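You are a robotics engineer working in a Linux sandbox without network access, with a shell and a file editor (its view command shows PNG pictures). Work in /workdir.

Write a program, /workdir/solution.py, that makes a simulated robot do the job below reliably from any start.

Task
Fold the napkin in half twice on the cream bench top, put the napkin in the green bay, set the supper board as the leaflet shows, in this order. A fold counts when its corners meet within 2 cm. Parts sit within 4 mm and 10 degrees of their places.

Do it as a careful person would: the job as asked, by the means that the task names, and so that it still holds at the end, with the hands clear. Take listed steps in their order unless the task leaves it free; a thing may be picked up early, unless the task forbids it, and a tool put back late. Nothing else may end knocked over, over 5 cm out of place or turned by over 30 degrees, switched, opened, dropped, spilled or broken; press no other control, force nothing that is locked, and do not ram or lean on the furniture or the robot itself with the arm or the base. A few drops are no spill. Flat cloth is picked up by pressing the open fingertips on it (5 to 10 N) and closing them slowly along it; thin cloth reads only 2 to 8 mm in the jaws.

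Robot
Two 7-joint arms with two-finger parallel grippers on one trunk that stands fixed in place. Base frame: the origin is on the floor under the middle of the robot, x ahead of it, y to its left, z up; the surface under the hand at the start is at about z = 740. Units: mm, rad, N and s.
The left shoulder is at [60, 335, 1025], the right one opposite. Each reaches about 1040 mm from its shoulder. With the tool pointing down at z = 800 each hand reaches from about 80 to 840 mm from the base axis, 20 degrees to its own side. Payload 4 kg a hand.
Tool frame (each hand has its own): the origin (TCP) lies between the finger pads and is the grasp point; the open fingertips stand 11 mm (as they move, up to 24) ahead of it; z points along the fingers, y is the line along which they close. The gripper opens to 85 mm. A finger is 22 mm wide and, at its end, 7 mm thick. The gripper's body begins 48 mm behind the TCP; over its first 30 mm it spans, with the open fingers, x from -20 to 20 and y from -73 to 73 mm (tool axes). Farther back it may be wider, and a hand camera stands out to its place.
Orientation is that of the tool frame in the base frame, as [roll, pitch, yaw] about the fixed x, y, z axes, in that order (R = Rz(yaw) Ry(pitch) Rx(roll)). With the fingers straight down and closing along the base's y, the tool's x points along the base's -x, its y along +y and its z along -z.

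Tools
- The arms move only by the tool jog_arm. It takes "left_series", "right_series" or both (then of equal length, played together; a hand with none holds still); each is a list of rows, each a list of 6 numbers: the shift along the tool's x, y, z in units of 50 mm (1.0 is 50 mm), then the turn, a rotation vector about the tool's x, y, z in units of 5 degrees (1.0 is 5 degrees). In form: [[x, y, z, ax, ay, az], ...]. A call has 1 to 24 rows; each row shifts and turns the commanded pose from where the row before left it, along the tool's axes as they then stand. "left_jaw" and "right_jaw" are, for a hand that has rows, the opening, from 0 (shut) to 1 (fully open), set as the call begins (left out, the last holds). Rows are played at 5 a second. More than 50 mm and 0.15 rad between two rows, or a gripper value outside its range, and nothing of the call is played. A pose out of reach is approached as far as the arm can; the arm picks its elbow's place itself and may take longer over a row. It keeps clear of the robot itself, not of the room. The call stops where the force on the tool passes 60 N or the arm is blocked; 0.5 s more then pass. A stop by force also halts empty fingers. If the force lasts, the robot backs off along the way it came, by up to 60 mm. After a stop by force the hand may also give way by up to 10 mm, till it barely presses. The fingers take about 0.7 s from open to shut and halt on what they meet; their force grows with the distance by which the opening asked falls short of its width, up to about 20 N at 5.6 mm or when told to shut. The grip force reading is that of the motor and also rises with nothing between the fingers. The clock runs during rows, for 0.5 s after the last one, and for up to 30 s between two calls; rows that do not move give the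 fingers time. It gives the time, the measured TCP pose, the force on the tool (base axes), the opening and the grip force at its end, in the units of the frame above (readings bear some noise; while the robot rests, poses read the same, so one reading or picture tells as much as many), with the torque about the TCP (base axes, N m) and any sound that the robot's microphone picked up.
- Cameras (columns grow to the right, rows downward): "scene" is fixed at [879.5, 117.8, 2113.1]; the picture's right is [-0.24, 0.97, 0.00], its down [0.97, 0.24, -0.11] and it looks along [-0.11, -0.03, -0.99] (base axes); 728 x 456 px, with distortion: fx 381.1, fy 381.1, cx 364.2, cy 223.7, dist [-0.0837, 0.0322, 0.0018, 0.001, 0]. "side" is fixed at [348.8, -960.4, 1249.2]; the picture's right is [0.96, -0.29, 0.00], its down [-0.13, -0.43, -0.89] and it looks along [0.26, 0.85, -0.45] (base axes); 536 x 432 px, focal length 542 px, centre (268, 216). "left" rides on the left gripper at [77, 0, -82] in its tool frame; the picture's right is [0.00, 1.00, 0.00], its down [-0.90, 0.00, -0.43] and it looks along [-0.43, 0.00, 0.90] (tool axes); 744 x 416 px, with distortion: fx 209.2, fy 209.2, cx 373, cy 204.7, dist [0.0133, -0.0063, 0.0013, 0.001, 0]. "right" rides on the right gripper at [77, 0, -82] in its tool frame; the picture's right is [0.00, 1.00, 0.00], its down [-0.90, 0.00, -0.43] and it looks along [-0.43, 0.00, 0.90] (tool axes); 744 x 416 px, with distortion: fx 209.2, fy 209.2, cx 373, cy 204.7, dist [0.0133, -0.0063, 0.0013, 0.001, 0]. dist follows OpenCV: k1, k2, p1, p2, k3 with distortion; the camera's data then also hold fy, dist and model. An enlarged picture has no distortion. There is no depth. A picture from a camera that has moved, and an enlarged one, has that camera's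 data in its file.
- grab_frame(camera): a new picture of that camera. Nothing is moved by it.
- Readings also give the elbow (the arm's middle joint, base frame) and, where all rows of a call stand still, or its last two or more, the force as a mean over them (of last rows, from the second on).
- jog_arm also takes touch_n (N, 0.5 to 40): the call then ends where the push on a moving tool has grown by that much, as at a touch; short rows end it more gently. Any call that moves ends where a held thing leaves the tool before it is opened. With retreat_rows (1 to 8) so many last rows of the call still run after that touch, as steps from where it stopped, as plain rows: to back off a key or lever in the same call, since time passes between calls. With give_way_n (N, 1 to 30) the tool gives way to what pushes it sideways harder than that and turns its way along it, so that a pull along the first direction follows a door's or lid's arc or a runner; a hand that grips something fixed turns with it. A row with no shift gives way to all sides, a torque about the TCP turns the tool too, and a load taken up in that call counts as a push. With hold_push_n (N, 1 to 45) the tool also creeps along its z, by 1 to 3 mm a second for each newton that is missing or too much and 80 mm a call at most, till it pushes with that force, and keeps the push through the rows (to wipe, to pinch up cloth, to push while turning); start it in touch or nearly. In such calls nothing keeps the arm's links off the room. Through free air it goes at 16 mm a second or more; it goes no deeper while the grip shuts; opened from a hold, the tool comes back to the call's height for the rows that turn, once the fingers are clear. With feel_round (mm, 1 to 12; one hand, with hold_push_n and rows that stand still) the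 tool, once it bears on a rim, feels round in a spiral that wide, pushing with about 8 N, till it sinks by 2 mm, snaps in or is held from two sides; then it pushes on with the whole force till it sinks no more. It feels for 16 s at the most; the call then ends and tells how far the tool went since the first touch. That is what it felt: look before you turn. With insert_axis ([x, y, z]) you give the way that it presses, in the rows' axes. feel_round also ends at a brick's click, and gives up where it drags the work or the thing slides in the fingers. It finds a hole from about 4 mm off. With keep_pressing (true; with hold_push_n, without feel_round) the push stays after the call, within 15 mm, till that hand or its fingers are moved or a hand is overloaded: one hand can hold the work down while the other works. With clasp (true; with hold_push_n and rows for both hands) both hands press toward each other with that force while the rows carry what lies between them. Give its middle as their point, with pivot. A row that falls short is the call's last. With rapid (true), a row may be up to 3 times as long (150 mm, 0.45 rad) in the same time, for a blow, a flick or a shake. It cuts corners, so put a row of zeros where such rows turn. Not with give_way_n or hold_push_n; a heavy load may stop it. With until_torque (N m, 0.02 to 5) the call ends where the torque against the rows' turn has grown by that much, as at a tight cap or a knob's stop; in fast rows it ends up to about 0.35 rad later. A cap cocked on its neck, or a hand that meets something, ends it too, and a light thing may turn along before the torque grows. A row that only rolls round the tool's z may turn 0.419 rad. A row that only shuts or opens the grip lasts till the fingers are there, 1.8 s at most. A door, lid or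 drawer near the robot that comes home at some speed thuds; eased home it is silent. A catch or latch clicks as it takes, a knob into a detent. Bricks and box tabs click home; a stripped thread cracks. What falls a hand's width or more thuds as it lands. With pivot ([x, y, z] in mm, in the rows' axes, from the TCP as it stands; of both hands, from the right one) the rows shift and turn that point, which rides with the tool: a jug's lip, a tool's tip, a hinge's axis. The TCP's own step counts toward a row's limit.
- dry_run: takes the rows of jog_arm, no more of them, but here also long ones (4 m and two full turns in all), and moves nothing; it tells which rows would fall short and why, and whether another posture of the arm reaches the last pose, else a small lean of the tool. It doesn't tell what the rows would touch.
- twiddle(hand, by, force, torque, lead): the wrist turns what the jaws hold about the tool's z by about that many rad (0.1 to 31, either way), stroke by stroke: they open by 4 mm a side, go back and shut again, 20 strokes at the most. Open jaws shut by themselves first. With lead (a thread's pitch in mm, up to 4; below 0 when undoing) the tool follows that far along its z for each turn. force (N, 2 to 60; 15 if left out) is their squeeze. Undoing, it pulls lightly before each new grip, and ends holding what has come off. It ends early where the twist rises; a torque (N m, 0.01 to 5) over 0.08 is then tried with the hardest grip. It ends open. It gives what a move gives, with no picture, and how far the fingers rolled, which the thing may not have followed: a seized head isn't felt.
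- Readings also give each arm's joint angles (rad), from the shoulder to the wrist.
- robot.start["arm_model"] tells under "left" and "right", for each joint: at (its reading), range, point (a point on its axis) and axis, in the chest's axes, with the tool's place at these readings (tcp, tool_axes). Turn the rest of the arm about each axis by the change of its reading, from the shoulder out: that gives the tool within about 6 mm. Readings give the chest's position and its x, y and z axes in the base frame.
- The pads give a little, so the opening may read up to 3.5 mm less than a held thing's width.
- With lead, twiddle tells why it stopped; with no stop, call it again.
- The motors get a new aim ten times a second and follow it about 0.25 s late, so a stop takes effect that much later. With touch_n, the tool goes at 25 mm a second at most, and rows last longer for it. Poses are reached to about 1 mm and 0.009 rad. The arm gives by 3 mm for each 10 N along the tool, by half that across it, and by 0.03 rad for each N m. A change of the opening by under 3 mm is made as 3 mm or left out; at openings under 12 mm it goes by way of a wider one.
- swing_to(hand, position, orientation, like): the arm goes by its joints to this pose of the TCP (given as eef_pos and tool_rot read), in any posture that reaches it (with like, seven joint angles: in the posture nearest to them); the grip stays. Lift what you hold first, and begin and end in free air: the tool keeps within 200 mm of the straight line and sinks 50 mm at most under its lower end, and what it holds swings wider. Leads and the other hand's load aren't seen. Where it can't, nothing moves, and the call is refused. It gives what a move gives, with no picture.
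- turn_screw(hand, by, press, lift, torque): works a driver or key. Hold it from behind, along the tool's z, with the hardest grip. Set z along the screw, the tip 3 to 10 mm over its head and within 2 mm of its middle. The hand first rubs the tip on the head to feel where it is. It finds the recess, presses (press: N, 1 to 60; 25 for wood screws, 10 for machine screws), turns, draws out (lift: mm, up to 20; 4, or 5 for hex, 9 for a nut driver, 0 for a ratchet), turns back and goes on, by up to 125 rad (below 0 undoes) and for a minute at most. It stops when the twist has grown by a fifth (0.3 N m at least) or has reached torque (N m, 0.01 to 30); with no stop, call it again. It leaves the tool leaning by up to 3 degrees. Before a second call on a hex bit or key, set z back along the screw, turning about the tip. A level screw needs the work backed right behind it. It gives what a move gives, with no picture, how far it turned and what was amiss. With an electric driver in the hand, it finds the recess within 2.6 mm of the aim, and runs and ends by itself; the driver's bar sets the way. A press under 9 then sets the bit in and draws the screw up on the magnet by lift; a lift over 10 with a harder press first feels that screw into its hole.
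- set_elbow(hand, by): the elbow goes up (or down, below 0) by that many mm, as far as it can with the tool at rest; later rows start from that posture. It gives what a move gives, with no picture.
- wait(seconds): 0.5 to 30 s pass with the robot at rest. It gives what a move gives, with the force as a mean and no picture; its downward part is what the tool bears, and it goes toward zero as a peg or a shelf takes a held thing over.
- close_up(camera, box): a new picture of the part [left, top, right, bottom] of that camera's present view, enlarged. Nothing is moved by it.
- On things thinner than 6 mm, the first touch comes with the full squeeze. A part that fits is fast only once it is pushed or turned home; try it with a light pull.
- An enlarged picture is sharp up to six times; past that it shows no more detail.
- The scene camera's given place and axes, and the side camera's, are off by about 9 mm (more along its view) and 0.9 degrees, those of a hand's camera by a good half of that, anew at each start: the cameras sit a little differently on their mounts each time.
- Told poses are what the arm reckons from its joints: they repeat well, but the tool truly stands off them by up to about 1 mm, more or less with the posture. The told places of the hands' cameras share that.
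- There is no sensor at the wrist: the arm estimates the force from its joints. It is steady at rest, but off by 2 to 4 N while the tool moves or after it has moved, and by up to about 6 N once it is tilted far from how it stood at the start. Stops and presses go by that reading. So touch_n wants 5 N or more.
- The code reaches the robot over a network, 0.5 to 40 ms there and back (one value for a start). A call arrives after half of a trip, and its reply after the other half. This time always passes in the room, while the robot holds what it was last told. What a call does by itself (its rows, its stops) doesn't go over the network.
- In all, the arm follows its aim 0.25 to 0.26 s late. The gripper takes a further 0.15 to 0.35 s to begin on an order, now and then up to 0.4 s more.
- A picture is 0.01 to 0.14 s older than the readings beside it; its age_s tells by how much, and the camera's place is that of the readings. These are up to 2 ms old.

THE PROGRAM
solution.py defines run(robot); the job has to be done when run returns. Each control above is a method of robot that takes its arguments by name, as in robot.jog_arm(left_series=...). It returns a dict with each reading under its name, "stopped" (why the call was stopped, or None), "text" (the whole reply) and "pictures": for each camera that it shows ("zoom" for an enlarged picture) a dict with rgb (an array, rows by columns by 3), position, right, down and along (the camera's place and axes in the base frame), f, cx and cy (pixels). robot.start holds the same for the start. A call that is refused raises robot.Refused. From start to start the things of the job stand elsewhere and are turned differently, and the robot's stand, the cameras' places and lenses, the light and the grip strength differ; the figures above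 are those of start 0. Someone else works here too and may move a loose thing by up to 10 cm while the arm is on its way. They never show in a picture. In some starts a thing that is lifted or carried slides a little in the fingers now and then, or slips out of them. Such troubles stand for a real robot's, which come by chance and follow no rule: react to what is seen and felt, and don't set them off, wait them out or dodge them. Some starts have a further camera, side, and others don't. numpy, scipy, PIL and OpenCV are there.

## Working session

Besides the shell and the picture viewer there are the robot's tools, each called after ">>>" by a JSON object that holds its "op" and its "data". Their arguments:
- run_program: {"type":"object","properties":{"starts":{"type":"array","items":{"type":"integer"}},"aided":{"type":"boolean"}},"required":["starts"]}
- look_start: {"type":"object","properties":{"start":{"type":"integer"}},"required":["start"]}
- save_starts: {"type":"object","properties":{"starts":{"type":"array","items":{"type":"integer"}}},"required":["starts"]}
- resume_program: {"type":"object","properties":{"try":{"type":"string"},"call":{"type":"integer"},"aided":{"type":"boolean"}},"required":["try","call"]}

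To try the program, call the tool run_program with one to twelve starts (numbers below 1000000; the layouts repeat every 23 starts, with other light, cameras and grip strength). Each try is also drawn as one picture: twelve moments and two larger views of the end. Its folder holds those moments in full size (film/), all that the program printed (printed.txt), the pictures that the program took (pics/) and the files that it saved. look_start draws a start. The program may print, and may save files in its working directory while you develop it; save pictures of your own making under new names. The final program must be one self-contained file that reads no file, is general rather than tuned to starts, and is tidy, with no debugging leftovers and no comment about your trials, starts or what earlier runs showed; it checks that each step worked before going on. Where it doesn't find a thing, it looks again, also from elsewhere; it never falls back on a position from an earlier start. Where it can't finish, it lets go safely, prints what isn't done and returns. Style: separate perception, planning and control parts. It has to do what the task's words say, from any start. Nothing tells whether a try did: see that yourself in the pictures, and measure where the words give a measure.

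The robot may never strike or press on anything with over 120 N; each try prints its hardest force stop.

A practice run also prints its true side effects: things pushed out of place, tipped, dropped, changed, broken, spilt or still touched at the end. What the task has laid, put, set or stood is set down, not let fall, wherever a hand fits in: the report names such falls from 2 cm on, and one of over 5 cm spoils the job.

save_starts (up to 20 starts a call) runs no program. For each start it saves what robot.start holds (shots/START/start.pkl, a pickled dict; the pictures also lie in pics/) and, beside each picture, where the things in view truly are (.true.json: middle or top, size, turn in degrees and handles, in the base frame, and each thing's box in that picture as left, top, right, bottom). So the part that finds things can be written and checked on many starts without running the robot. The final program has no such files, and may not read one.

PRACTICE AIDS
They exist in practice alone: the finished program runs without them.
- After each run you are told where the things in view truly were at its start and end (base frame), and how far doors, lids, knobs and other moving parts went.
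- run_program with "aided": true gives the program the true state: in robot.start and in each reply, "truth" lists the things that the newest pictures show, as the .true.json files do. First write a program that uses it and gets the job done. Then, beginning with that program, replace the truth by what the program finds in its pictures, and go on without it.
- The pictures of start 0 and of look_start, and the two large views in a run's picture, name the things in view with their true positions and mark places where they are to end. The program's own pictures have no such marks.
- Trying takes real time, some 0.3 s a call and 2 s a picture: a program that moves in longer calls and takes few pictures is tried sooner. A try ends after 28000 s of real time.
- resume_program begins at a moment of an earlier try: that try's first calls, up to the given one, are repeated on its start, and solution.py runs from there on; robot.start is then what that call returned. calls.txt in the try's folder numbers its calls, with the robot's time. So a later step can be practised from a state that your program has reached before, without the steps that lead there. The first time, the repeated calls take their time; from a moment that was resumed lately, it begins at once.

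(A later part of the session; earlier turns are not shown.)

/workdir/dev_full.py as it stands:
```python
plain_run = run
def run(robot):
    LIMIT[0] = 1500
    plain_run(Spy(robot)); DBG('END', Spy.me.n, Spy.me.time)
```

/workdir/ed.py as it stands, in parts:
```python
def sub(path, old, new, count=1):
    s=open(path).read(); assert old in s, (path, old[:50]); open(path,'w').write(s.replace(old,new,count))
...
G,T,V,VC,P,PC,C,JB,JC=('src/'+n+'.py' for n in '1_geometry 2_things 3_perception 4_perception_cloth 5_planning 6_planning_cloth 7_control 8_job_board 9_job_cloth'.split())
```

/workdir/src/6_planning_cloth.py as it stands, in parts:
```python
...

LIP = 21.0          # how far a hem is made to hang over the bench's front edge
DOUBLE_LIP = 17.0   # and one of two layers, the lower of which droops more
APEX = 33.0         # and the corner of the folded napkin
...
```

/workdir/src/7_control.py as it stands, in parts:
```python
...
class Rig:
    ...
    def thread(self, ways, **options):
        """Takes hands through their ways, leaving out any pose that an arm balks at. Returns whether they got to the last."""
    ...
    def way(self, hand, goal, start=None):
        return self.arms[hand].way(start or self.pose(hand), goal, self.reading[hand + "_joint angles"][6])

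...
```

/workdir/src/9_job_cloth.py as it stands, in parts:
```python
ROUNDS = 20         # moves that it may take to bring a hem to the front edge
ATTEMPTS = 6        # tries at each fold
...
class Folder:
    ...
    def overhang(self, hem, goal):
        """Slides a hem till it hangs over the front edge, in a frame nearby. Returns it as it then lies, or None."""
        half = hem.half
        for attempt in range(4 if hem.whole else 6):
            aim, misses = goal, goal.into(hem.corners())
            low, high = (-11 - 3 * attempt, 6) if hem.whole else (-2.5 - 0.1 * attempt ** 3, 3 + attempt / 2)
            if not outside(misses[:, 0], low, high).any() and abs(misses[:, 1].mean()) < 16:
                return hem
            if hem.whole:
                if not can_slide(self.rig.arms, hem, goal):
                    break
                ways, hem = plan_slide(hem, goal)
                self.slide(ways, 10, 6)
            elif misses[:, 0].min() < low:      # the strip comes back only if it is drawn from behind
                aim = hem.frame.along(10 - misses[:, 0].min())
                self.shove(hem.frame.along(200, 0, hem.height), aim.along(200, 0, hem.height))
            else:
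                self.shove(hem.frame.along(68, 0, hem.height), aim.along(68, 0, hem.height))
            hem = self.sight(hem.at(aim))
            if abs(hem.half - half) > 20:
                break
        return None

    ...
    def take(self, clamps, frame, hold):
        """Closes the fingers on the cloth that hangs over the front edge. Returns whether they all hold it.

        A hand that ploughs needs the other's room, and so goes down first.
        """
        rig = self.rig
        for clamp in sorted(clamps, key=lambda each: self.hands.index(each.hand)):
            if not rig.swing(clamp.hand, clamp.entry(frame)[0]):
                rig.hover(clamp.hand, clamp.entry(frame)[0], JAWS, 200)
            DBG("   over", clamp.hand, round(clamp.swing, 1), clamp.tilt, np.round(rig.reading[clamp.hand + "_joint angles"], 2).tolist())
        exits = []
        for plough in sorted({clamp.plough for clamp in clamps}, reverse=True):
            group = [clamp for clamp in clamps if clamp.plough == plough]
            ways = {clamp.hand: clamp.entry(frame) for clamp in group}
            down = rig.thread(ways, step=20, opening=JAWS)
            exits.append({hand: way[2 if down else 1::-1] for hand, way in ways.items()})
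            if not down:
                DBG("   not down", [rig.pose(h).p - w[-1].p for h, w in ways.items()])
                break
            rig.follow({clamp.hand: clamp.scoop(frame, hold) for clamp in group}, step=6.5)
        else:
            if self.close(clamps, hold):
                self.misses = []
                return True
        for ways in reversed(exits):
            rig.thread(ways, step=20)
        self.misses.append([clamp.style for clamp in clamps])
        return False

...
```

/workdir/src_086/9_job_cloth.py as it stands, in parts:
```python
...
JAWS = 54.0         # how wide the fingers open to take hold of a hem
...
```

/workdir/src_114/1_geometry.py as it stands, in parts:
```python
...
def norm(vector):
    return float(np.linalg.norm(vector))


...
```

>>> {"op": "run_program", "data": {"starts": [277,297,300,322,323,327,341,342,332,335,329,325], "aided": true}}

```text
start 277: the program ran to its end; ended at 1019 s after 521 calls; force stops 0; side effects: none; picture: runs/116_start277/film.png
truly, at the start (base frame, mm): napkin middle [280.0, 704.0, 754.0], its own corners [[283.0, 758.0, 741.0], [367.0, 730.0, 750.0], [384.0, 621.0, 742.0], [143.0, 700.0, 741.0]], 36% lying open; cream bench top top [573.0, 615.0, 740.0], turned -45.0 degrees; green bay top [545.0, 488.0, 752.0], turned -45.0 degrees; milk bottle middle [797.0, 117.0, 786.0], turned 117.0 degrees; candle holder middle [438.0, 373.0, 757.0], turned 46.0 degrees; clementine middle [485.0, 300.0, 760.0], turned -23.0 degrees; mince pie middle [543.0, 239.0, 751.0], turned -53.0 degrees; mince pie middle [587.0, 159.0, 751.0], turned 54.0 degrees; candle middle [658.0, 185.0, 766.0], turned 51.0 degrees; candle ring middle [358.0, 395.0, 744.0],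 turned 169.0 degrees; carrot middle [764.0, 202.0, 749.0], turned 40.0 degrees; supper board middle [615.0, 417.0, 753.0], turned -45.0 degrees
truly, at the end (base frame, mm): napkin middle [534.0, 488.0, 755.0], its own corners [[426.0, 486.0, 756.0], [429.0, 491.0, 758.0], [433.0, 489.0, 758.0], [425.0, 491.0, 753.0]], 26% lying open; cream bench top top [573.0, 615.0, 740.0], turned -45.0 degrees; green bay top [545.0, 488.0, 752.0], turned -45.0 degrees; milk bottle middle [797.0, 117.0, 786.0], turned 117.0 degrees; candle holder middle [438.0, 373.0, 757.0], turned 46.0 degrees; clementine middle [485.0, 300.0, 760.0], turned -23.0 degrees; mince pie middle [543.0, 239.0, 751.0], turned -53.0 degrees; mince pie middle [587.0, 159.0, 751.0], turned 54.0 degrees; candle middle [658.0, 185.0, 766.0], turned 51.0 degrees; candle ring middle [358.0, 395.0, 744.0], turned 169.0 degrees; carrot middle [764.0, 202.0, 749.0], turned 40.0 degrees

start 297: the program ran to its end; ended at 497 s after 228 calls; force stops 0; side effects: none; picture: runs/116_start297/film.png
truly, at the start (base frame, mm): napkin middle [695.0, 137.0, 754.0], its own corners [[722.0, 166.0, 741.0], [775.0, 111.0, 745.0], [711.0, 36.0, 741.0], [606.0, 233.0, 741.0]], 34% lying open; cream bench top top [840.0, -70.0, 740.0], turned -90.0 degrees; green bay top [730.0, -140.0, 752.0], turned -90.0 degrees; milk bottle middle [652.0, -563.0, 786.0], turned 104.0 degrees; candle holder middle [547.0, -152.0, 757.0], turned -178.0 degrees; clementine middle [540.0, -244.0, 760.0], turned 166.0 degrees; mince pie middle [570.0, -354.0, 751.0], turned 91.0 degrees; mince pie middle [782.0, -590.0, 751.0], turned 79.0 degrees; candle middle [887.0, -391.0, 766.0], turned 113.0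 degrees; candle ring middle [546.0, -76.0, 744.0], turned 44.0 degrees; carrot middle [679.0, -498.0, 749.0], turned -3.0 degrees; candle rest middle [555.0, -490.0, 748.0], turned -90.0 degrees
truly, at the end (base frame, mm): napkin middle [723.0, -130.0, 755.0], its own corners [[643.0, -55.0, 755.0], [647.0, -57.0, 756.0], [645.0, -57.0, 753.0], [646.0, -55.0, 754.0]], 26% lying open; cream bench top top [840.0, -70.0, 740.0], turned -90.0 degrees; green bay top [730.0, -140.0, 752.0], turned -90.0 degrees; milk bottle middle [652.0, -563.0, 786.0], turned 104.0 degrees; candle holder middle [547.0, -152.0, 757.0], turned -178.0 degrees; clementine middle [540.0, -244.0, 760.0], turned 166.0 degrees; mince pie middle [570.0, -354.0, 751.0], turned 91.0 degrees; mince pie middle [782.0, -590.0, 751.0], turned 79.0 degrees; candle middle [887.0, -391.0, 766.0], turned 113.0 degrees; candle ring middle [546.0, -76.0, 744.0], turned 44.0 degrees; carrot middle [679.0, -498.0, 749.0], turned -3.0 degrees; candle rest middle [555.0, -490.0, 748.0], turned -90.0 degrees

start 300: the program ran to its end; ended at 634 s after 316 calls; force stops 0; side effects: none; picture: runs/116_start300/film.png
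truly, at the start (base frame, mm): napkin middle [280.0, 704.0, 754.0], its own corners [[283.0, 758.0, 741.0], [367.0, 730.0, 750.0], [384.0, 621.0, 742.0], [143.0, 700.0, 741.0]], 36% lying open; cream bench top top [573.0, 615.0, 740.0], turned -45.0 degrees; green bay top [545.0, 488.0, 752.0], turned -45.0 degrees; milk bottle middle [797.0, 117.0, 786.0], turned 117.0 degrees; candle holder middle [438.0, 373.0, 757.0], turned 46.0 degrees; clementine middle [485.0, 300.0, 760.0], turned -23.0 degrees; mince pie middle [543.0, 239.0, 751.0], turned -53.0 degrees; mince pie middle [587.0, 159.0, 751.0], turned 54.0 degrees; candle middle [658.0, 185.0, 766.0], turned 51.0 degrees; candle ring middle [358.0, 395.0, 744.0], turned 169.0 degrees; carrot middle [764.0, 202.0, 749.0], turned 40.0 degrees; supper board middle [615.0, 417.0, 753.0], turned -45.0 degrees
truly, at the end (base frame, mm): napkin middle [537.0, 492.0, 755.0], its own corners [[431.0, 483.0, 754.0], [431.0, 482.0, 758.0], [429.0, 494.0, 753.0], [429.0, 488.0, 754.0]], 26% lying open; cream bench top top [573.0, 615.0, 740.0], turned -45.0 degrees; green bay top [545.0, 488.0, 752.0], turned -45.0 degrees; milk bottle middle [797.0, 117.0, 786.0], turned 117.0 degrees; candle holder middle [438.0, 373.0, 757.0], turned 46.0 degrees; clementine middle [485.0, 300.0, 760.0], turned -23.0 degrees; mince pie middle [543.0, 239.0, 751.0], turned -53.0 degrees; mince pie middle [587.0, 159.0, 751.0], turned 54.0 degrees; candle middle [658.0, 185.0, 766.0], turned 51.0 degrees; candle ring middle [358.0, 395.0, 744.0], turned 169.0 degrees; carrot middle [764.0, 202.0, 749.0], turned 40.0 degrees

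start 322: the program ran to its end; ended at 886 s after 400 calls; force stops 0; side effects: none; picture: runs/116_start322/film.png
truly, at the start (base frame, mm): napkin middle [689.0, 391.0, 754.0], its own corners [[719.0, 417.0, 740.0], [767.0, 352.0, 741.0], [667.0, 270.0, 744.0], [620.0, 516.0, 741.0]], 35% lying open; cream bench top top [840.0, 130.0, 740.0], turned -90.0 degrees; green bay top [730.0, 60.0, 752.0], turned -90.0 degrees; milk bottle middle [681.0, -400.0, 786.0], turned -165.0 degrees; candle holder middle [556.0, 103.0, 757.0], turned 154.0 degrees; clementine middle [570.0, 15.0, 760.0], turned -110.0 degrees; mince pie middle [563.0, -109.0, 751.0], turned -1.0 degrees; mince pie middle [565.0, -211.0, 751.0], turned -168.0 degrees; candle middle [641.0, -319.0, 766.0], turned 61.0 degrees; candle ring middle [579.0, 197.0, 744.0], turned -71.0 degrees; carrot middle [768.0, -303.0, 749.0], turned 20.0 degrees; candle rest middle [555.0, -290.0, 748.0], turned -90.0 degrees; supper board middle [730.0, -40.0, 753.0], turned -90.0 degrees
truly, at the end (base frame, mm): napkin middle [723.0, 67.0, 754.0], its own corners [[645.0, 139.0, 754.0], [646.0, 140.0, 756.0], [652.0, 148.0, 753.0], [650.0, 146.0, 754.0]], 26% lying open; cream bench top top [840.0, 130.0, 740.0], turned -90.0 degrees; green bay top [730.0, 60.0, 752.0], turned -90.0 degrees; milk bottle middle [681.0, -400.0, 786.0], turned -165.0 degrees; candle holder middle [556.0, 103.0, 757.0], turned 154.0 degrees; clementine middle [570.0, 15.0, 760.0], turned -110.0 degrees; mince pie middle [563.0, -109.0, 751.0], turned -1.0 degrees; mince pie middle [565.0, -211.0, 751.0], turned -168.0 degrees; candle middle [641.0, -319.0, 766.0], turned 61.0 degrees; candle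 ring middle [579.0, 197.0, 744.0], turned -71.0 degrees; carrot middle [768.0, -303.0, 749.0], turned 20.0 degrees

start 323: the program ran to its end; ended at 940 s after 466 calls; force stops 0; side effects: none; picture: runs/116_start323/film.png
truly, at the start (base frame, mm): napkin middle [280.0, 704.0, 754.0], its own corners [[283.0, 758.0, 741.0], [367.0, 730.0, 750.0], [384.0, 621.0, 742.0], [143.0, 700.0, 741.0]], 36% lying open; cream bench top top [573.0, 615.0, 740.0], turned -45.0 degrees; green bay top [545.0, 488.0, 752.0], turned -45.0 degrees; milk bottle middle [797.0, 117.0, 786.0], turned 117.0 degrees; candle holder middle [438.0, 373.0, 757.0], turned 46.0 degrees; clementine middle [485.0, 300.0, 760.0], turned -23.0 degrees; mince pie middle [543.0, 239.0, 751.0], turned -53.0 degrees; mince pie middle [587.0, 159.0, 751.0], turned 54.0 degrees; candle middle [658.0, 185.0, 766.0], turned 51.0 degrees; candle ring middle [358.0, 395.0, 744.0], turned 169.0 degrees; carrot middle [764.0, 202.0, 749.0], turned 40.0 degrees; supper board middle [615.0, 417.0, 753.0], turned -45.0 degrees; candle rest middle [668.0, 117.0, 748.0], turned -45.0 degrees; leaflet middle [821.0, 586.0, 873.0], turned -53.0 degrees
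truly, at the end (base frame, mm): napkin middle [536.0, 490.0, 756.0], its own corners [[432.0, 480.0, 754.0], [431.0, 481.0, 758.0], [429.0, 491.0, 753.0], [428.0, 480.0, 753.0]], 26% lying open; cream bench top top [573.0, 615.0, 740.0], turned -45.0 degrees; green bay top [545.0, 488.0, 752.0], turned -45.0 degrees; milk bottle middle [797.0, 117.0, 786.0], turned 117.0 degrees; candle holder middle [438.0, 373.0, 757.0], turned 46.0 degrees; clementine middle [485.0, 300.0, 760.0], turned -23.0 degrees; mince pie middle [543.0, 239.0, 751.0], turned -53.0 degrees; mince pie middle [587.0, 159.0, 751.0], turned 54.0 degrees; candle middle [658.0, 185.0, 766.0], turned 51.0 degrees; candle ring middle [358.0, 395.0, 744.0], turned 169.0 degrees; carrot middle [764.0, 202.0, 749.0], turned 40.0 degrees

start 327: the program ran to its end; ended at 937 s after 475 calls; force stops 0; side effects: none; picture: runs/116_start327/film.png
truly, at the start (base frame, mm): napkin middle [753.0, -354.0, 755.0], its own corners [[804.0, -353.0, 741.0], [780.0, -435.0, 741.0], [687.0, -448.0, 741.0], [738.0, -213.0, 742.0]], 36% lying open; cream bench top top [651.0, -608.0, 740.0], turned -135.0 degrees; green bay top [523.0, -580.0, 752.0], turned -135.0 degrees; milk bottle middle [167.0, -833.0, 786.0], turned 16.0 degrees; candle holder middle [401.0, -449.0, 757.0], turned -133.0 degrees; clementine middle [351.0, -497.0, 760.0], turned -149.0 degrees; mince pie middle [269.0, -593.0, 751.0], turned -19.0 degrees; mince pie middle [109.0, -776.0, 751.0], turned 119.0 degrees; candle middle [243.0, -671.0, 766.0], turned 54.0 degrees; candle ring middle [484.0, -370.0, 744.0], turned 135.0 degrees; carrot middle [304.0, -891.0, 749.0], turned -49.0 degrees;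 supper board middle [453.0, -651.0, 753.0], turned -135.0 degrees; leaflet middle [584.0, -907.0, 873.0], turned -142.0 degrees
truly, at the end (base frame, mm): napkin middle [523.0, -569.0, 754.0], its own corners [[520.0, -462.0, 756.0], [519.0, -460.0, 753.0], [524.0, -466.0, 759.0], [522.0, -465.0, 759.0]], 26% lying open; cream bench top top [651.0, -608.0, 740.0], turned -135.0 degrees; green bay top [523.0, -580.0, 752.0], turned -135.0 degrees; milk bottle middle [167.0, -833.0, 786.0], turned 16.0 degrees; candle holder middle [401.0, -449.0, 757.0], turned -133.0 degrees; clementine middle [351.0, -497.0, 760.0], turned -149.0 degrees; mince pie middle [269.0, -593.0, 751.0], turned -19.0 degrees; mince pie middle [109.0, -776.0, 751.0], turned 119.0 degrees; candle middle [243.0, -671.0, 766.0], turned 54.0 degrees; candle ring middle [484.0, -370.0, 744.0], turned 135.0 degrees; carrot middle [304.0, -891.0, 749.0], turned -49.0 degrees; supper board middle [453.0, -651.0, 753.0], turned -135.0 degrees; candle rest middle [152.0, -704.0, 748.0], turned -135.0 degrees

start 341: the program ran to its end; ended at 840 s after 422 calls; force stops 0; side effects: none; picture: runs/116_start341/film.png
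truly, at the start (base frame, mm): napkin middle [673.0, -253.0, 755.0], its own corners [[712.0, -270.0, 741.0], [672.0, -336.0, 744.0], [583.0, -326.0, 741.0], [705.0, -116.0, 743.0]], 33% lying open; cream bench top top [615.0, -573.0, 740.0], turned -135.0 degrees; green bay top [488.0, -544.0, 752.0], turned -135.0 degrees; milk bottle middle [234.0, -914.0, 786.0], turned 90.0 degrees; candle holder middle [387.0, -405.0, 757.0], turned -137.0 degrees; clementine middle [301.0, -497.0, 760.0], turned -101.0 degrees; mince pie middle [96.0, -780.0, 751.0], turned -143.0 degrees; mince pie middle [205.0, -598.0, 751.0], turned -124.0 degrees; candle middle [335.0, -950.0, 766.0], turned -99.0 degrees; candle ring middle [519.0, -333.0, 744.0], turned 3.0 degrees; carrot middle [244.0, -809.0, 749.0], turned -32.0 degrees; candle rest middle [117.0, -668.0, 748.0], turned -135.0 degrees
truly, at the end (base frame, mm): napkin middle [489.0, -535.0, 754.0], its own corners [[488.0, -427.0, 758.0], [483.0, -424.0, 753.0], [488.0, -431.0, 759.0], [488.0, -431.0, 758.0]], 27% lying open; cream bench top top [615.0, -573.0, 740.0], turned -135.0 degrees; green bay top [488.0, -544.0, 752.0], turned -135.0 degrees; milk bottle middle [234.0, -914.0, 786.0], turned 90.0 degrees; candle holder middle [387.0, -405.0, 757.0], turned -137.0 degrees; clementine middle [301.0, -497.0, 760.0], turned -101.0 degrees; mince pie middle [96.0, -780.0, 751.0], turned -143.0 degrees; mince pie middle [205.0, -598.0, 751.0], turned -124.0 degrees; candle middle [335.0, -950.0, 766.0], turned -99.0 degrees; candle ring middle [519.0, -333.0, 744.0], turned 3.0 degrees; carrot middle [244.0, -809.0, 749.0], turned -32.0 degrees; supper board middle [417.0, -615.0, 753.0], turned -135.0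 degrees; candle rest middle [117.0, -668.0, 748.0], turned -135.0 degrees

start 342: the program ran to its end; ended at 946 s after 473 calls; force stops 0; side effects: none; picture: runs/116_start342/film.png
truly, at the start (base frame, mm): napkin middle [271.0, 755.0, 755.0], its own corners [[268.0, 787.0, 741.0], [343.0, 790.0, 741.0], [352.0, 726.0, 741.0], [134.0, 715.0, 741.0]], 34% lying open; cream bench top top [538.0, 650.0, 740.0], turned -45.0 degrees; green bay top [509.0, 523.0, 752.0], turned -45.0 degrees; milk bottle middle [853.0, 280.0, 786.0], turned -74.0 degrees; candle holder middle [394.0, 418.0, 757.0], turned -51.0 degrees; clementine middle [457.0, 303.0, 760.0], turned -57.0 degrees; mince pie middle [801.0, 138.0, 751.0], turned -145.0 degrees; mince pie middle [539.0, 239.0, 751.0], turned -28.0 degrees; candle middle [716.0, 117.0, 766.0], turned 134.0 degrees; candle ring middle [382.0, 347.0, 744.0], turned -43.0 degrees; carrot middle [766.0, 202.0, 749.0], turned 48.0 degrees; supper board middle [580.0, 452.0, 753.0], turned -45.0 degrees; candle rest middle [633.0, 152.0, 748.0], turned -45.0 degrees
truly, at the end (base frame, mm): napkin middle [502.0, 526.0, 755.0], its own corners [[391.0, 523.0, 757.0], [395.0, 524.0, 757.0], [396.0, 529.0, 753.0], [396.0, 527.0, 754.0]], 26% lying open; cream bench top top [538.0, 650.0, 740.0], turned -45.0 degrees; green bay top [509.0, 523.0, 752.0], turned -45.0 degrees; milk bottle middle [853.0, 280.0, 786.0], turned -74.0 degrees; candle holder middle [394.0, 418.0, 757.0], turned -51.0 degrees; clementine middle [457.0, 303.0, 760.0], turned -57.0 degrees; mince pie middle [801.0, 138.0, 751.0], turned -145.0 degrees; mince pie middle [539.0, 239.0, 751.0], turned -28.0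 degrees; candle middle [716.0, 117.0, 766.0], turned 134.0 degrees; candle ring middle [382.0, 347.0, 744.0], turned -43.0 degrees; carrot middle [766.0, 202.0, 749.0], turned 48.0 degrees

start 332: the program ran to its end; ended at 885 s after 423 calls; force stops 0; side effects: none; picture: runs/116_start332/film.png
truly, at the start (base frame, mm): napkin middle [674.0, 239.0, 755.0], its own corners [[711.0, 274.0, 741.0], [757.0, 208.0, 752.0], [683.0, 139.0, 741.0], [564.0, 319.0, 741.0]], 35% lying open; cream bench top top [840.0, 30.0, 740.0], turned -90.0 degrees; green bay top [762.0, -252.0, 752.0], turned 93.0 degrees; milk bottle middle [644.0, -483.0, 786.0], turned -134.0 degrees; candle holder middle [562.0, -15.0, 757.0], turned -120.0 degrees; clementine middle [575.0, -113.0, 760.0], turned -84.0 degrees; mince pie middle [586.0, -213.0, 751.0], turned -72.0 degrees; mince pie middle [574.0, -307.0, 751.0], turned -66.0 degrees; candle middle [839.0, -455.0, 766.0], turned 6.0 degrees; candle ring middle [534.0, 66.0, 744.0], turned 114.0 degrees; carrot middle [667.0, -416.0, 749.0], turned -1.0 degrees; candle rest middle [555.0, -390.0, 748.0], turned -90.0 degrees
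truly, at the end (base frame, mm): napkin middle [755.0, -246.0, 754.0], its own corners [[675.0, -177.0, 755.0], [677.0, -176.0, 760.0], [676.0, -174.0, 753.0], [676.0, -174.0, 755.0]], 26% lying open; cream bench top top [840.0, 30.0, 740.0], turned -90.0 degrees; green bay top [762.0, -252.0, 752.0], turned 93.0 degrees; milk bottle middle [644.0, -483.0, 786.0], turned -134.0 degrees; candle holder middle [562.0, -15.0, 757.0], turned -120.0 degrees; clementine middle [575.0, -113.0, 760.0], turned -84.0 degrees; mince pie middle [586.0, -213.0, 751.0], turned -72.0 degrees; mince pie middle [574.0, -307.0, 751.0], turned -66.0 degrees; candle middle [839.0, -455.0, 766.0], turned 6.0 degrees; candle ring middle [534.0, 66.0, 744.0], turned 114.0 degrees; carrot middle [667.0, -416.0, 749.0], turned -1.0 degrees

start 335: the program ran to its end; ended at 947 s after 463 calls; force stops 0; side effects: none; picture: runs/116_start335/film.png
truly, at the start (base frame, mm): napkin middle [662.0, 179.0, 755.0], its own corners [[688.0, 211.0, 741.0], [744.0, 184.0, 755.0], [686.0, 71.0, 741.0], [555.0, 270.0, 741.0]], 36% lying open; cream bench top top [840.0, -20.0, 740.0], turned -90.0 degrees; green bay top [730.0, -90.0, 752.0], turned -90.0 degrees; milk bottle middle [762.0, -494.0, 786.0], turned 173.0 degrees; candle holder middle [526.0, -106.0, 757.0], turned 55.0 degrees; clementine middle [568.0, -190.0, 760.0], turned 46.0 degrees; mince pie middle [555.0, -358.0, 751.0], turned 1.0 degrees; mince pie middle [650.0, -544.0, 751.0], turned 27.0 degrees; candle middle [574.0, -266.0, 766.0], turned 143.0 degrees; candle ring middle [516.0, 31.0, 744.0], turned 169.0 degrees; carrot middle [649.0, -446.0, 749.0], turned -3.0 degrees; candle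 rest middle [555.0, -440.0, 748.0], turned -90.0 degrees; supper board middle [730.0, -190.0, 753.0], turned -90.0 degrees
truly, at the end (base frame, mm): napkin middle [721.0, -99.0, 755.0], its own corners [[647.0, -175.0, 755.0], [643.0, -170.0, 755.0], [648.0, -172.0, 756.0], [642.0, -174.0, 755.0]], 26% lying open; cream bench top top [840.0, -20.0, 740.0], turned -90.0 degrees; green bay top [730.0, -90.0, 752.0], turned -90.0 degrees; milk bottle middle [762.0, -494.0, 786.0], turned 173.0 degrees; candle holder middle [526.0, -106.0, 757.0], turned 55.0 degrees; clementine middle [568.0, -190.0, 760.0], turned 46.0 degrees; mince pie middle [555.0, -358.0, 751.0], turned 1.0 degrees; mince pie middle [650.0, -544.0, 751.0], turned 27.0 degrees; candle middle [574.0, -266.0, 766.0], turned 143.0 degrees; candle ring middle [516.0, 31.0, 744.0], turned 169.0 degrees; carrot middle [649.0, -446.0, 749.0], turned -3.0 degrees; candle rest middle [555.0, -440.0, 748.0], turned -90.0 degrees

start 329: the program ran to its end; ended at 866 s after 413 calls; force stops 0; side effects: none; picture: runs/116_start329/film.png
truly, at the start (base frame, mm): napkin middle [649.0, 192.0, 755.0], its own corners [[659.0, 237.0, 741.0], [735.0, 202.0, 746.0], [721.0, 75.0, 745.0], [511.0, 228.0, 741.0]], 37% lying open; cream bench top top [840.0, -70.0, 740.0], turned -90.0 degrees; green bay top [730.0, -140.0, 752.0], turned -90.0 degrees; milk bottle middle [568.0, -401.0, 786.0], turned -45.0 degrees; candle holder middle [524.0, -99.0, 757.0], turned -80.0 degrees; clementine middle [558.0, -193.0, 760.0], turned 37.0 degrees; mince pie middle [568.0, -293.0, 751.0], turned -105.0 degrees; mince pie middle [590.0, -588.0, 751.0], turned 111.0 degrees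; candle middle [855.0, -500.0, 766.0], turned 33.0 degrees; candle ring middle [570.0, -35.0, 744.0], turned -85.0 degrees; carrot middle [712.0, -516.0, 749.0], turned -10.0 degrees; candle rest middle [555.0, -490.0, 748.0], turned -90.0 degrees; supper board middle [730.0, -240.0, 753.0], turned -90.0 degrees
truly, at the end (base frame, mm): napkin middle [725.0, -134.0, 755.0], its own corners [[648.0, -61.0, 755.0], [650.0, -60.0, 756.0], [653.0, -56.0, 753.0], [652.0, -56.0, 754.0]], 26% lying open; cream bench top top [840.0, -70.0, 740.0], turned -90.0 degrees; green bay top [730.0, -140.0, 752.0], turned -90.0 degrees; milk bottle middle [568.0, -401.0, 786.0], turned -45.0 degrees; candle holder middle [524.0, -99.0, 757.0], turned -80.0 degrees; clementine middle [558.0, -193.0, 760.0], turned 37.0 degrees; mince pie middle [568.0, -293.0, 751.0], turned -105.0 degrees; mince pie middle [590.0, -588.0, 751.0], turned 111.0 degrees; candle middle [855.0, -500.0, 766.0], turned 33.0 degrees; candle ring middle [570.0, -35.0, 744.0], turned -85.0 degrees; carrot middle [712.0, -516.0, 749.0], turned -10.0 degrees; candle rest middle [555.0, -490.0, 748.0], turned -90.0 degrees

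start 325: the program ran to its end; ended at 1023 s after 471 calls; force stops 0; side effects: none; picture: runs/116_start325/film.png
truly, at the start (base frame, mm): napkin middle [642.0, 238.0, 754.0], its own corners [[662.0, 276.0, 741.0], [729.0, 235.0, 741.0], [664.0, 151.0, 741.0], [513.0, 302.0, 741.0]], 36% lying open; cream bench top top [840.0, -20.0, 740.0], turned -90.0 degrees; green bay top [730.0, -90.0, 752.0], turned -90.0 degrees; milk bottle middle [767.0, -539.0, 786.0], turned 11.0 degrees; candle holder middle [565.0, 82.0, 757.0], turned 68.0 degrees; clementine middle [542.0, -185.0, 760.0], turned -102.0 degrees; mince pie middle [561.0, -258.0, 751.0], turned -92.0 degrees; mince pie middle [555.0, -371.0, 751.0], turned -87.0 degrees; candle middle [657.0, -518.0, 766.0], turned 120.0 degrees; candle ring middle [580.0, -13.0, 744.0], turned -16.0 degrees; carrot middle [715.0, -464.0, 749.0], turned 7.0 degrees; candle rest middle [555.0, -440.0, 748.0], turned -90.0 degrees; supper board middle [730.0, -190.0, 753.0], turned -90.0 degrees
truly, at the end (base frame, mm): napkin middle [723.0, -83.0, 755.0], its own corners [[650.0, -7.0, 756.0], [646.0, -5.0, 755.0], [648.0, -11.0, 753.0], [650.0, -7.0, 753.0]], 26% lying open; cream bench top top [840.0, -20.0, 740.0], turned -90.0 degrees; green bay top [730.0, -90.0, 752.0], turned -90.0 degrees; milk bottle middle [767.0, -539.0, 786.0], turned 11.0 degrees; candle holder middle [565.0, 82.0, 757.0], turned 68.0 degrees; clementine middle [542.0, -185.0, 760.0], turned -102.0 degrees; mince pie middle [561.0, -258.0, 751.0], turned -92.0 degrees; mince pie middle [555.0, -371.0, 751.0], turned -87.0 degrees; candle middle [657.0, -518.0, 766.0], turned 120.0 degrees; candle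 ring middle [580.0, -13.0, 744.0], turned -16.0 degrees; carrot middle [715.0, -464.0, 749.0], turned 7.0 degrees; candle rest middle [555.0, -440.0, 748.0], turned -90.0 degrees
```

```bash
cd /workdir; python3 lg.py 116 277 297 300 | cut -c1-700; python3 lg.py 116 | grep -o "^[0-9]* \|=[0-9/]*\|![a-zA-Z]* [a-z0-9]*" | tr '\n' ' ' | sed 's/ \([0-9][0-9][0-9]\)  /\n\1 /g' | cut -c1-260
```

```text
277 pull !STOP 54 row 15 (left hand): the held thing l pull sl1 sl1 sl1 sl1 sl1 sl1 sl1 sl1 sl1 sl1 sl1 sl1 sl2 h[0,1]<1,2/-16,-19> sl2 h[0,1]<-1,-18/-16,-15> W0.0/2.3<-25,-18/-12,-25> !not taken h[0,2]<-9,-58/-15,-23> sl2 h[0,1]<-10,-58/-17,-9> W1.7/0.0<-8,-59/-21,3> !not taken sl2 h[2,1]<-14,-27> sl2 h[1,2]<-12,-17/-18,-9> W1.7/0.0<-12,-20/-21,4> !not taken sl2 h[2,2]<> sl2 h[0,1]<-13,-13/-18,-12> W1.7/1.7<-2,-5/-22,4> TA@398 L[2,3] 
    F1@419[1,5,3]=11/17 sl1 TU@427 h[2,0]<-9,0/-6,1> sl1 h[2,0]<-14,-2/-15,0> W2.1/2.1<-13,2/-14,3> TA@456 L[1,4] 
    F2@478[2,2]=8 del:[1.0, sl1 dia(2,0,0)<-30,-12/-33,-9/-30,-6/-26,-22> W3.1<-33,8/-35,9/-32,9/-35,8> ob9 BAY [-5.1 -5.9] -1 -12 2 =9 DO@520
297 pull sl2 sl2 h[1,1]<-18,-14/-12,-22> W1.6/1.6<-24,6/-26,7> TA@102 L[3,2] 
    F1@124[2,1,2]=2/3 sl1 TU@132 h[1,2]<-18,-4/-18,-1> sl1 h[1,2]<-20,-12/-19,-10> W2.0/2.0<-22,9/-22,10> TA@161 L[3,2] 
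    F2@183[2,2]=6 del:[0.06, sl1 dia(0,0,0)<-41,-12/-38,-10/-34,-15/-36,-15> W3.1<-42,12/-40,13/-37,10/-39,11> ob4 BAY [-7.6 -2. ] 1 -11 2 =4 DO@227
300 pull MISS sl1 sl1 sl2 h[1,1]<-17,-19/-17,-20> W1.6/0.0<-15,-20/-28,4> !not taken !at [(202, 28.8), (208, 28.8)] h[2,0]<-15,-20/-23,-22> W1.6/0.0<-15,-20/-34,5> !not taken sl2 h[1,3]<> sl2 h[1,0]<-16,-8/-23,-10> W1.6/10.8<-19,7/-25,6> TA@193 L[1,2] 
    F1@214[2,3,2]=4/2 sl1 TU@222 h[2,1]<3,1/1,3> sl1 h[2,1]<-13,-13/-22,-3> W2.4/4.4<-19,11/-24,15> TA@251 L[2,3] 
    F2@273[3,2]=13 del:[0.99, sl1 dia(2,0,-1)<-31,-12/-36,-6/-31,-15/-33,-12> W3.2<-36,10/-37,11/-34,8/-36,9> ob5 BAY [-5.1 0.7] 3 -10 2 =12 DO@315
277  !STOP 54 !not taken !not taken !not taken   =11/17   =8 =9
297   =2/3   =6 =4
300 !not taken !at  !not taken   =4/2   =13 =12
322 !not kept !not kept   =3/1 !not kept !not kept   =10 !STOP 340 !not kept =11
323 !not kept !not kept   =8/5 !not kept !not kept   =13 !not kept =12
325 !not kept !not kept   =1/2 !not kept !not kept   =6 !not kept =6
327 !STOP 74 !not kept !not kept   =5/8 !not kept !not kept   =11 !not kept =9
329 !not kept !not kept   =3/2 !not kept !not kept   =10 !not kept =7
332 !not kept !not kept   =7/2 !not kept !not kept   =8 !not kept =7
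335 !STOP 53 !not kept !not kept   =15/6 !not kept !not kept   =5 !not kept =6
341 !STOP 63 !not kept !not kept   =10/2 !not kept !not kept   =10 !not kept =10
342 !STOP 55 !not kept !not kept !short right   =2/1 !not kept !not kept   =9 !not kept =8 
```

```bash
cd /workdir && cat > st4.py <<'E'
import sys,re,glob,json,numpy as np
def C(l):
    m=re.findall(r'\[\[-?\d+,-?\d+,-?\d+\].*\]\]',l); return np.array(json.loads(m[-1])) if m else None
rows=[]
for run in sys.argv[1:]:
  for d in sorted(glob.glob(f'runs/{run}_start*')):
    s=int(d.split('start')[1]); hem=None; sw={}; first=True
    for l in open(d+'/log.txt'):
        w=l.split()
        if not w: continue
        if w[0]=='hem':
            m=json.loads(re.search(r'\[\[.*?\]\]',l).group(0)); hem=(np.array(m),C(l))
        if w[0]=='over' and w[1] in('left','right') and not w[2].startswith('['): sw[w[1]]=(float(w[2]),float(w[3]))
        if w[0]=='shut' and hem is not None and hem[1] is not None:
            W=[float(x) for x in re.findall(r'\((\d+\.\d), array',l)]
            m,c=hem
            if len(W)==2 and abs(m[0,1]-m[1,1])>250:
                for k,h in enumerate(('left','right')):
                    q=c[np.argmin(np.linalg.norm(c[:,:2]-m[k],axis=1))]
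                    rows.append((run,s,s%23,h,m[k,0],q[0],q[2],*sw.get(h,(9,9)),W[k]))
            hem=None
R=np.array([r[4:] for r in rows],float)
print(len(R))
for lo,hi in ((-50,-30),(-30,-27),(-27,-24),(-24,-21),(-21,-18),(-18,0)):
    k=(R[:,0]>lo)&(R[:,0]<=hi); big=np.abs(R[:,3])>0.45
    print(lo,hi,'n',k.sum(),'miss',(R[k,5]<.6).sum(),'| big swing',(k&big).sum(),(R[k&big,5]<.6).sum(),'true x,z',R[k,1:3].mean(0).round(),'thick',(R[k,5]>2.2).sum())
for r in rows:
    if r[-1]<.6 or r[-1]>2.2: print(r)
E
python3 st4.py 111 112 113 114 116 | sed 's/np\.[a-z]*[0-9]*(\([^)]*\))/\1/g'; sed -n 6,75p runs/116_start277/log.txt | grep -v "press\|twisted" | cut -c1-150
```

```text
178
-50 -30 n 6 miss 0 | big swing 1 0 true x,z [-20. -21.] thick 0
-30 -27 n 32 miss 5 | big swing 11 5 true x,z [-17. -17.] thick 1
-27 -24 n 56 miss 5 | big swing 15 5 true x,z [-18. -13.] thick 0
-24 -21 n 64 miss 1 | big swing 11 1 true x,z [-18. -10.] thick 1
-21 -18 n 19 miss 0 | big swing 7 0 true x,z [-17. -10.] thick 3
-18 0 n 1 miss 0 | big swing 0 0 true x,z [-21.  -9.] thick 0
('111', 250, 20, 'right', -27.0, -11, -20, 0.7, 0.7, 9.3)
('114', 296, 20, 'right', -20.0, -12, -13, 0.8, 0.7, 9.6)
('114', 297, 21, 'left', -27.0, -14, -14, -0.6, 0.55, 0.0)
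('114', 297, 21, 'left', -27.0, -14, -13, -0.6, 0.55, 0.0)
('114', 297, 21, 'left', -25.0, -13, -12, -0.6, 0.55, 0.0)
('114', 297, 21, 'left', -25.0, -13, -12, -0.6, 0.55, 0.0)
('114', 297, 21, 'left', -25.0, -13, -12, -0.6, 0.55, 0.0)
('114', 297, 21, 'left', -24.0, -13, -12, -0.6, 0.55, 0.0)
('116', 277, 1, 'left', -29.0, -16, -15, -0.5, 0.4, 0.0)
('116', 277, 1, 'right', -20.0, -1, -18, 0.7, 0.7, 2.3)
('116', 277, 1, 'right', -23.0, -10, -58, 0.6, 0.55, 0.0)
('116', 277, 1, 'right', -24.0, -12, -17, 0.7, 0.55, 0.0)
('116', 300, 1, 'right', -29.0, -17, -19, 0.7, 0.55, 0.0)
('116', 300, 1, 'right', -28.0, -15, -20, 0.6, 0.55, 0.0)
('116', 300, 1, 'right', -20.0, -16, -8, 0.6, 0.7, 10.8)
('116', 329, 7, 'left', -21.0, -23, 0, -0.6, 0.55, 2.3)
  station 157.0 -10.0 [1.1, 1.0, 1.1, 1.9, 3.3, 5.1, 6.6, 8.5, 9.9, 12.8, 15.5, 18.6]
o00 t75 n45 0.34  box 188 199 | -91,305,1 -53,225,10 -121,138,2 -230,367,1 
  hems None
  pull [[122, 93], [218, 194], [367, 249], [524, 230]]
  pinch [('left', 1.7, 3.9)]
   STOP 54 row 15 (left hand): the held thing left the tool; the commanded pose is now the meas
o01 t103 n60 0.31 CUT box 162 213 | -84,305,1 -56,225,8 -269,224,2 -109,468,1 
o02 t106 n63 0.39  box 211 225 | -84,305,1 -56,225,8 -269,224,2 -109,468,1 
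  hems None
  pull [[98, 4], [233, -77], [389, -61], [505, 45]]
  pinch [('left', 2.1, 35.0)]
o03 t137 n79 0.44  box 205 250 | -60,289,1 35,354,7 204,287,4 -19,90,6 
  hems ([[323.0, -144.0], [542.0, 56.0]], (12.0, 0.0))
  draws [(2955, 0), (2531, 0), (2209, 2), (2057, 3)]
  slide {'left': [[372, 72], [533, 124]]}
o04 t153 n89 0.58  box 227 268 | 30,361,1 218,397,1 272,243,1 -23,152,2 
  hems ([[320.0, -83.0], [613.0, -7.0]], (0.0, 0.0))
  draws [(2471, 0), (1984, 0), (1858, 1), (1657, 1)]
  slide {'left': [[573, 16], [587, -98]]}
o05 t169 n99 0.74  box 260 283 | 37,362,1 285,386,1 279,117,1 -20,138,4 
  hems ([[324.0, -97.0], [618.0, -130.0]], (12.0, 0.0))
  draws [(2207, 0), (1722, 0), (1385, 0), (878, 0)]
  slide {'left': [[360, -69], [214, 20]]}
o06 t184 n109 0.82  box 277 297 | 13,375,1 248,280,1 76,80,1 -173,252,2 
  hems ([[404.0, -168.0], [584.0, 48.0]], (0.0, 0.0))
  draws [(3163, 2), (2491, 2), (2256, 3), (2258, 3)]
  slide {'left': [[329, 146], [454, 262]]}
o07 t200 n119 0.82  box 271 302 | 130,472,1 280,263,1 31,185,1 -92,464,2 
  hems ([[351.0, -53.0], [616.0, 35.0]], (0.0, 0.0))
  draws [(2582, 0), (1877, 0), (1832, 0), (1018, 2)]
  slide {'left': [[285, 203], [250, 369]]}
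o08 t216 n129 0.84  box 279 300 | 106,549,1 163,309,1 -96,335,1 -105,647,2 
  hems ([[224.0, 405.0], [217.0, 104.0]], (0.0, 0.0))
  draws [(1367, 1), (506, 1), (680, 1), (952, 1)]
  slide {'left': [[251, 136], [217, -31]]}
o09 t231 n139 0.87  box 279 301 | 82,523,6 134,225,1 -123,169,1 -219,463,1 
  hems ([[412.0, 288.0], [117.0, 218.0]], (0.0, 0.0))
  draws [(1369, 1), (1198, 3), (828, 2), (1028, 2)]
  slide {'left': [[433, 21], [573, 118]]}
o10 t249 n149 0.89  box 282 305 | 74,571,5 282,340,1 84,162,1 -153,367,2 
  hems ([[185.0, 126.0], [408.0, -85.0]], (0.0, 0.0))
  draws [(1588, 1), (854, 1), (684, 0), (887, 1)]
  slide {'left': [[231, 127], [174, 144]]}
o11 t262 n159 0.89  box 282 304 | 38,579,6 225,335,1 20,173,1 -207,388,2 
  hems ([[131.0, 146.0], [340.0, -75.0]], (0.0, 0.0))
  draws [(1348, 1), (890, 1), (679, 1), (925, 1)]
  slide {'left': [[342, -29], [285, -48]]}
o12 t277 n169 0.88  box 280 303 | 54,549,5 192,274,1 -43,153,1 -216,403,1 
  hems ([[121.0, 161.0], [276.0, -92.0]], (0.0, 0.0))
  draws [(1109, 1), (485, 1), (677, 1), (950, 1)]
  slide {'left': [[287, -47], [232, -71]]}
o13 t290 n179 0.88  box 280 303 | 62,503,5 150,210,1 -102,130,1 -229,410,1 
  hems ([[108.0, 167.0], [216.0, -112.0]], (0.0, 0.0))
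  draws [(893, 1), (485, 1), (680, 1), (932, 0)]
  slide {'left': [[235, -70], [123, -97]]}
o14 t305 n189 0.88  box 281 302 | 44,413,6 39,107,1 -225,107,1 -261,413,1 
  hems ([[75.0, 168.0], [94.0, -131.0]], (0.0, 0.0))
```

```bash
cd /workdir && python3 - <<'E'
from ed import *
sub(JC,"exits.append({hand: way[2 if down else 1::-1] for hand, way in ways.items()})\n            if not down:","exits.append({hand: way[1::-1] for hand, way in ways.items()})\n            if not rig.thread(ways, step=20, opening=JAWS):")
sub(JC,"            down = rig.thread(ways, step=20, opening=JAWS)\n","")
sub(JC,"(-11 - 3 * attempt, 6) if hem.whole","(-7.5 - 2.5 * attempt, 3 + attempt) if hem.whole")
sub(JC,"ROUNDS = 20 ","ROUNDS = 28 ")
sub(PC,"LIP = 21.0          # how far a hem is made to hang over the bench's front edge\nDOUBLE_LIP = 17.0   # and one of two layers, the lower of which droops more",
 "LIP = 18.0          # how far a hem is made to stick out past the bench's front edge; a longer one hangs straight down\nDOUBLE_LIP = 17.0   # and one of two layers, the lower of which droops more")
E
grep -n "def take" -A32 src/9_job_cloth.py; grep -n "LIP" src/*.py | cut -c1-170; sh mk.sh dev_full.py; python3 -c "
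for s in (346,369,392,365,388,366,389,350,364,345,360,356): print(s,s%23,end=' | ')"
```

```text
193:    def take(self, clamps, frame, hold):
194-        """Closes the fingers on the cloth that hangs over the front edge. Returns whether they all hold it.
195-
196-        A hand that ploughs needs the other's room, and so goes down first.
197-        """
198-        rig = self.rig
199-        for clamp in sorted(clamps, key=lambda each: self.hands.index(each.hand)):
200-            if not rig.swing(clamp.hand, clamp.entry(frame)[0]):
201-                rig.hover(clamp.hand, clamp.entry(frame)[0], JAWS, 200)
202-            DBG("   over", clamp.hand, round(clamp.swing, 1), clamp.tilt, np.round(rig.reading[clamp.hand + "_joint angles"], 2).tolist())
203-        exits = []
204-        for plough in sorted({clamp.plough for clamp in clamps}, reverse=True):
205-            group = [clamp for clamp in clamps if clamp.plough == plough]
206-            ways = {clamp.hand: clamp.entry(frame) for clamp in group}
207-            exits.append({hand: way[1::-1] for hand, way in ways.items()})
208-            if not rig.thread(ways, step=20, opening=JAWS):
209-                DBG("   not down", [rig.pose(h).p - w[-1].p for h, w in ways.items()])
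210-                break
211-            rig.follow({clamp.hand: clamp.scoop(frame, hold) for clamp in group}, step=6.5)
212-        else:
213-            if self.close(clamps, hold):
214-                self.misses = []
215-                return True
216-        for ways in reversed(exits):
217-            rig.thread(ways, step=20)
218-        self.misses.append([clamp.style for clamp in clamps])
219-        return False
220-
221-    def missed_layer(self, hand):
222-        """Whether cloth still hangs beneath a hand's shut fingers."""
223-        points = under_fingers(self.rig.pose(hand))
224-        share = cloth_mask(self.rig.look(hand, points), points).mean()
225-        DBG("   face", round(share, 2))
src/3_perception.py:82:    return cv2.getStructuringElement(cv2.MORPH_ELLIPSE, (size, size))
src/6_planning_cloth.py:246:LIP = 18.0          # how far a hem is made to stick out past the bench's front edge; a longer one hangs straight down
src/6_planning_cloth.py:247:DOUBLE_LIP = 17.0   # and one of two layers, the lower of which droops more
src/9_job_cloth.py:163:        goal = plan_station(arms, self.room, self.front, self.front.p, SIDE / 2).along(-LIP)
src/9_job_cloth.py:320:        lower = Hem(station.along(5 - DOUBLE_LIP), STRIP[0] / 2)
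src/9_job_cloth.py:324:            hem, goal = self.sight(lower), station.along(min(2 * attempt, 4) - DOUBLE_LIP)
346 1 | 369 1 | 392 1 | 365 20 | 388 20 | 366 21 | 389 21 | 350 5 | 364 19 | 345 0 | 360 15 | 356 11 | 
```

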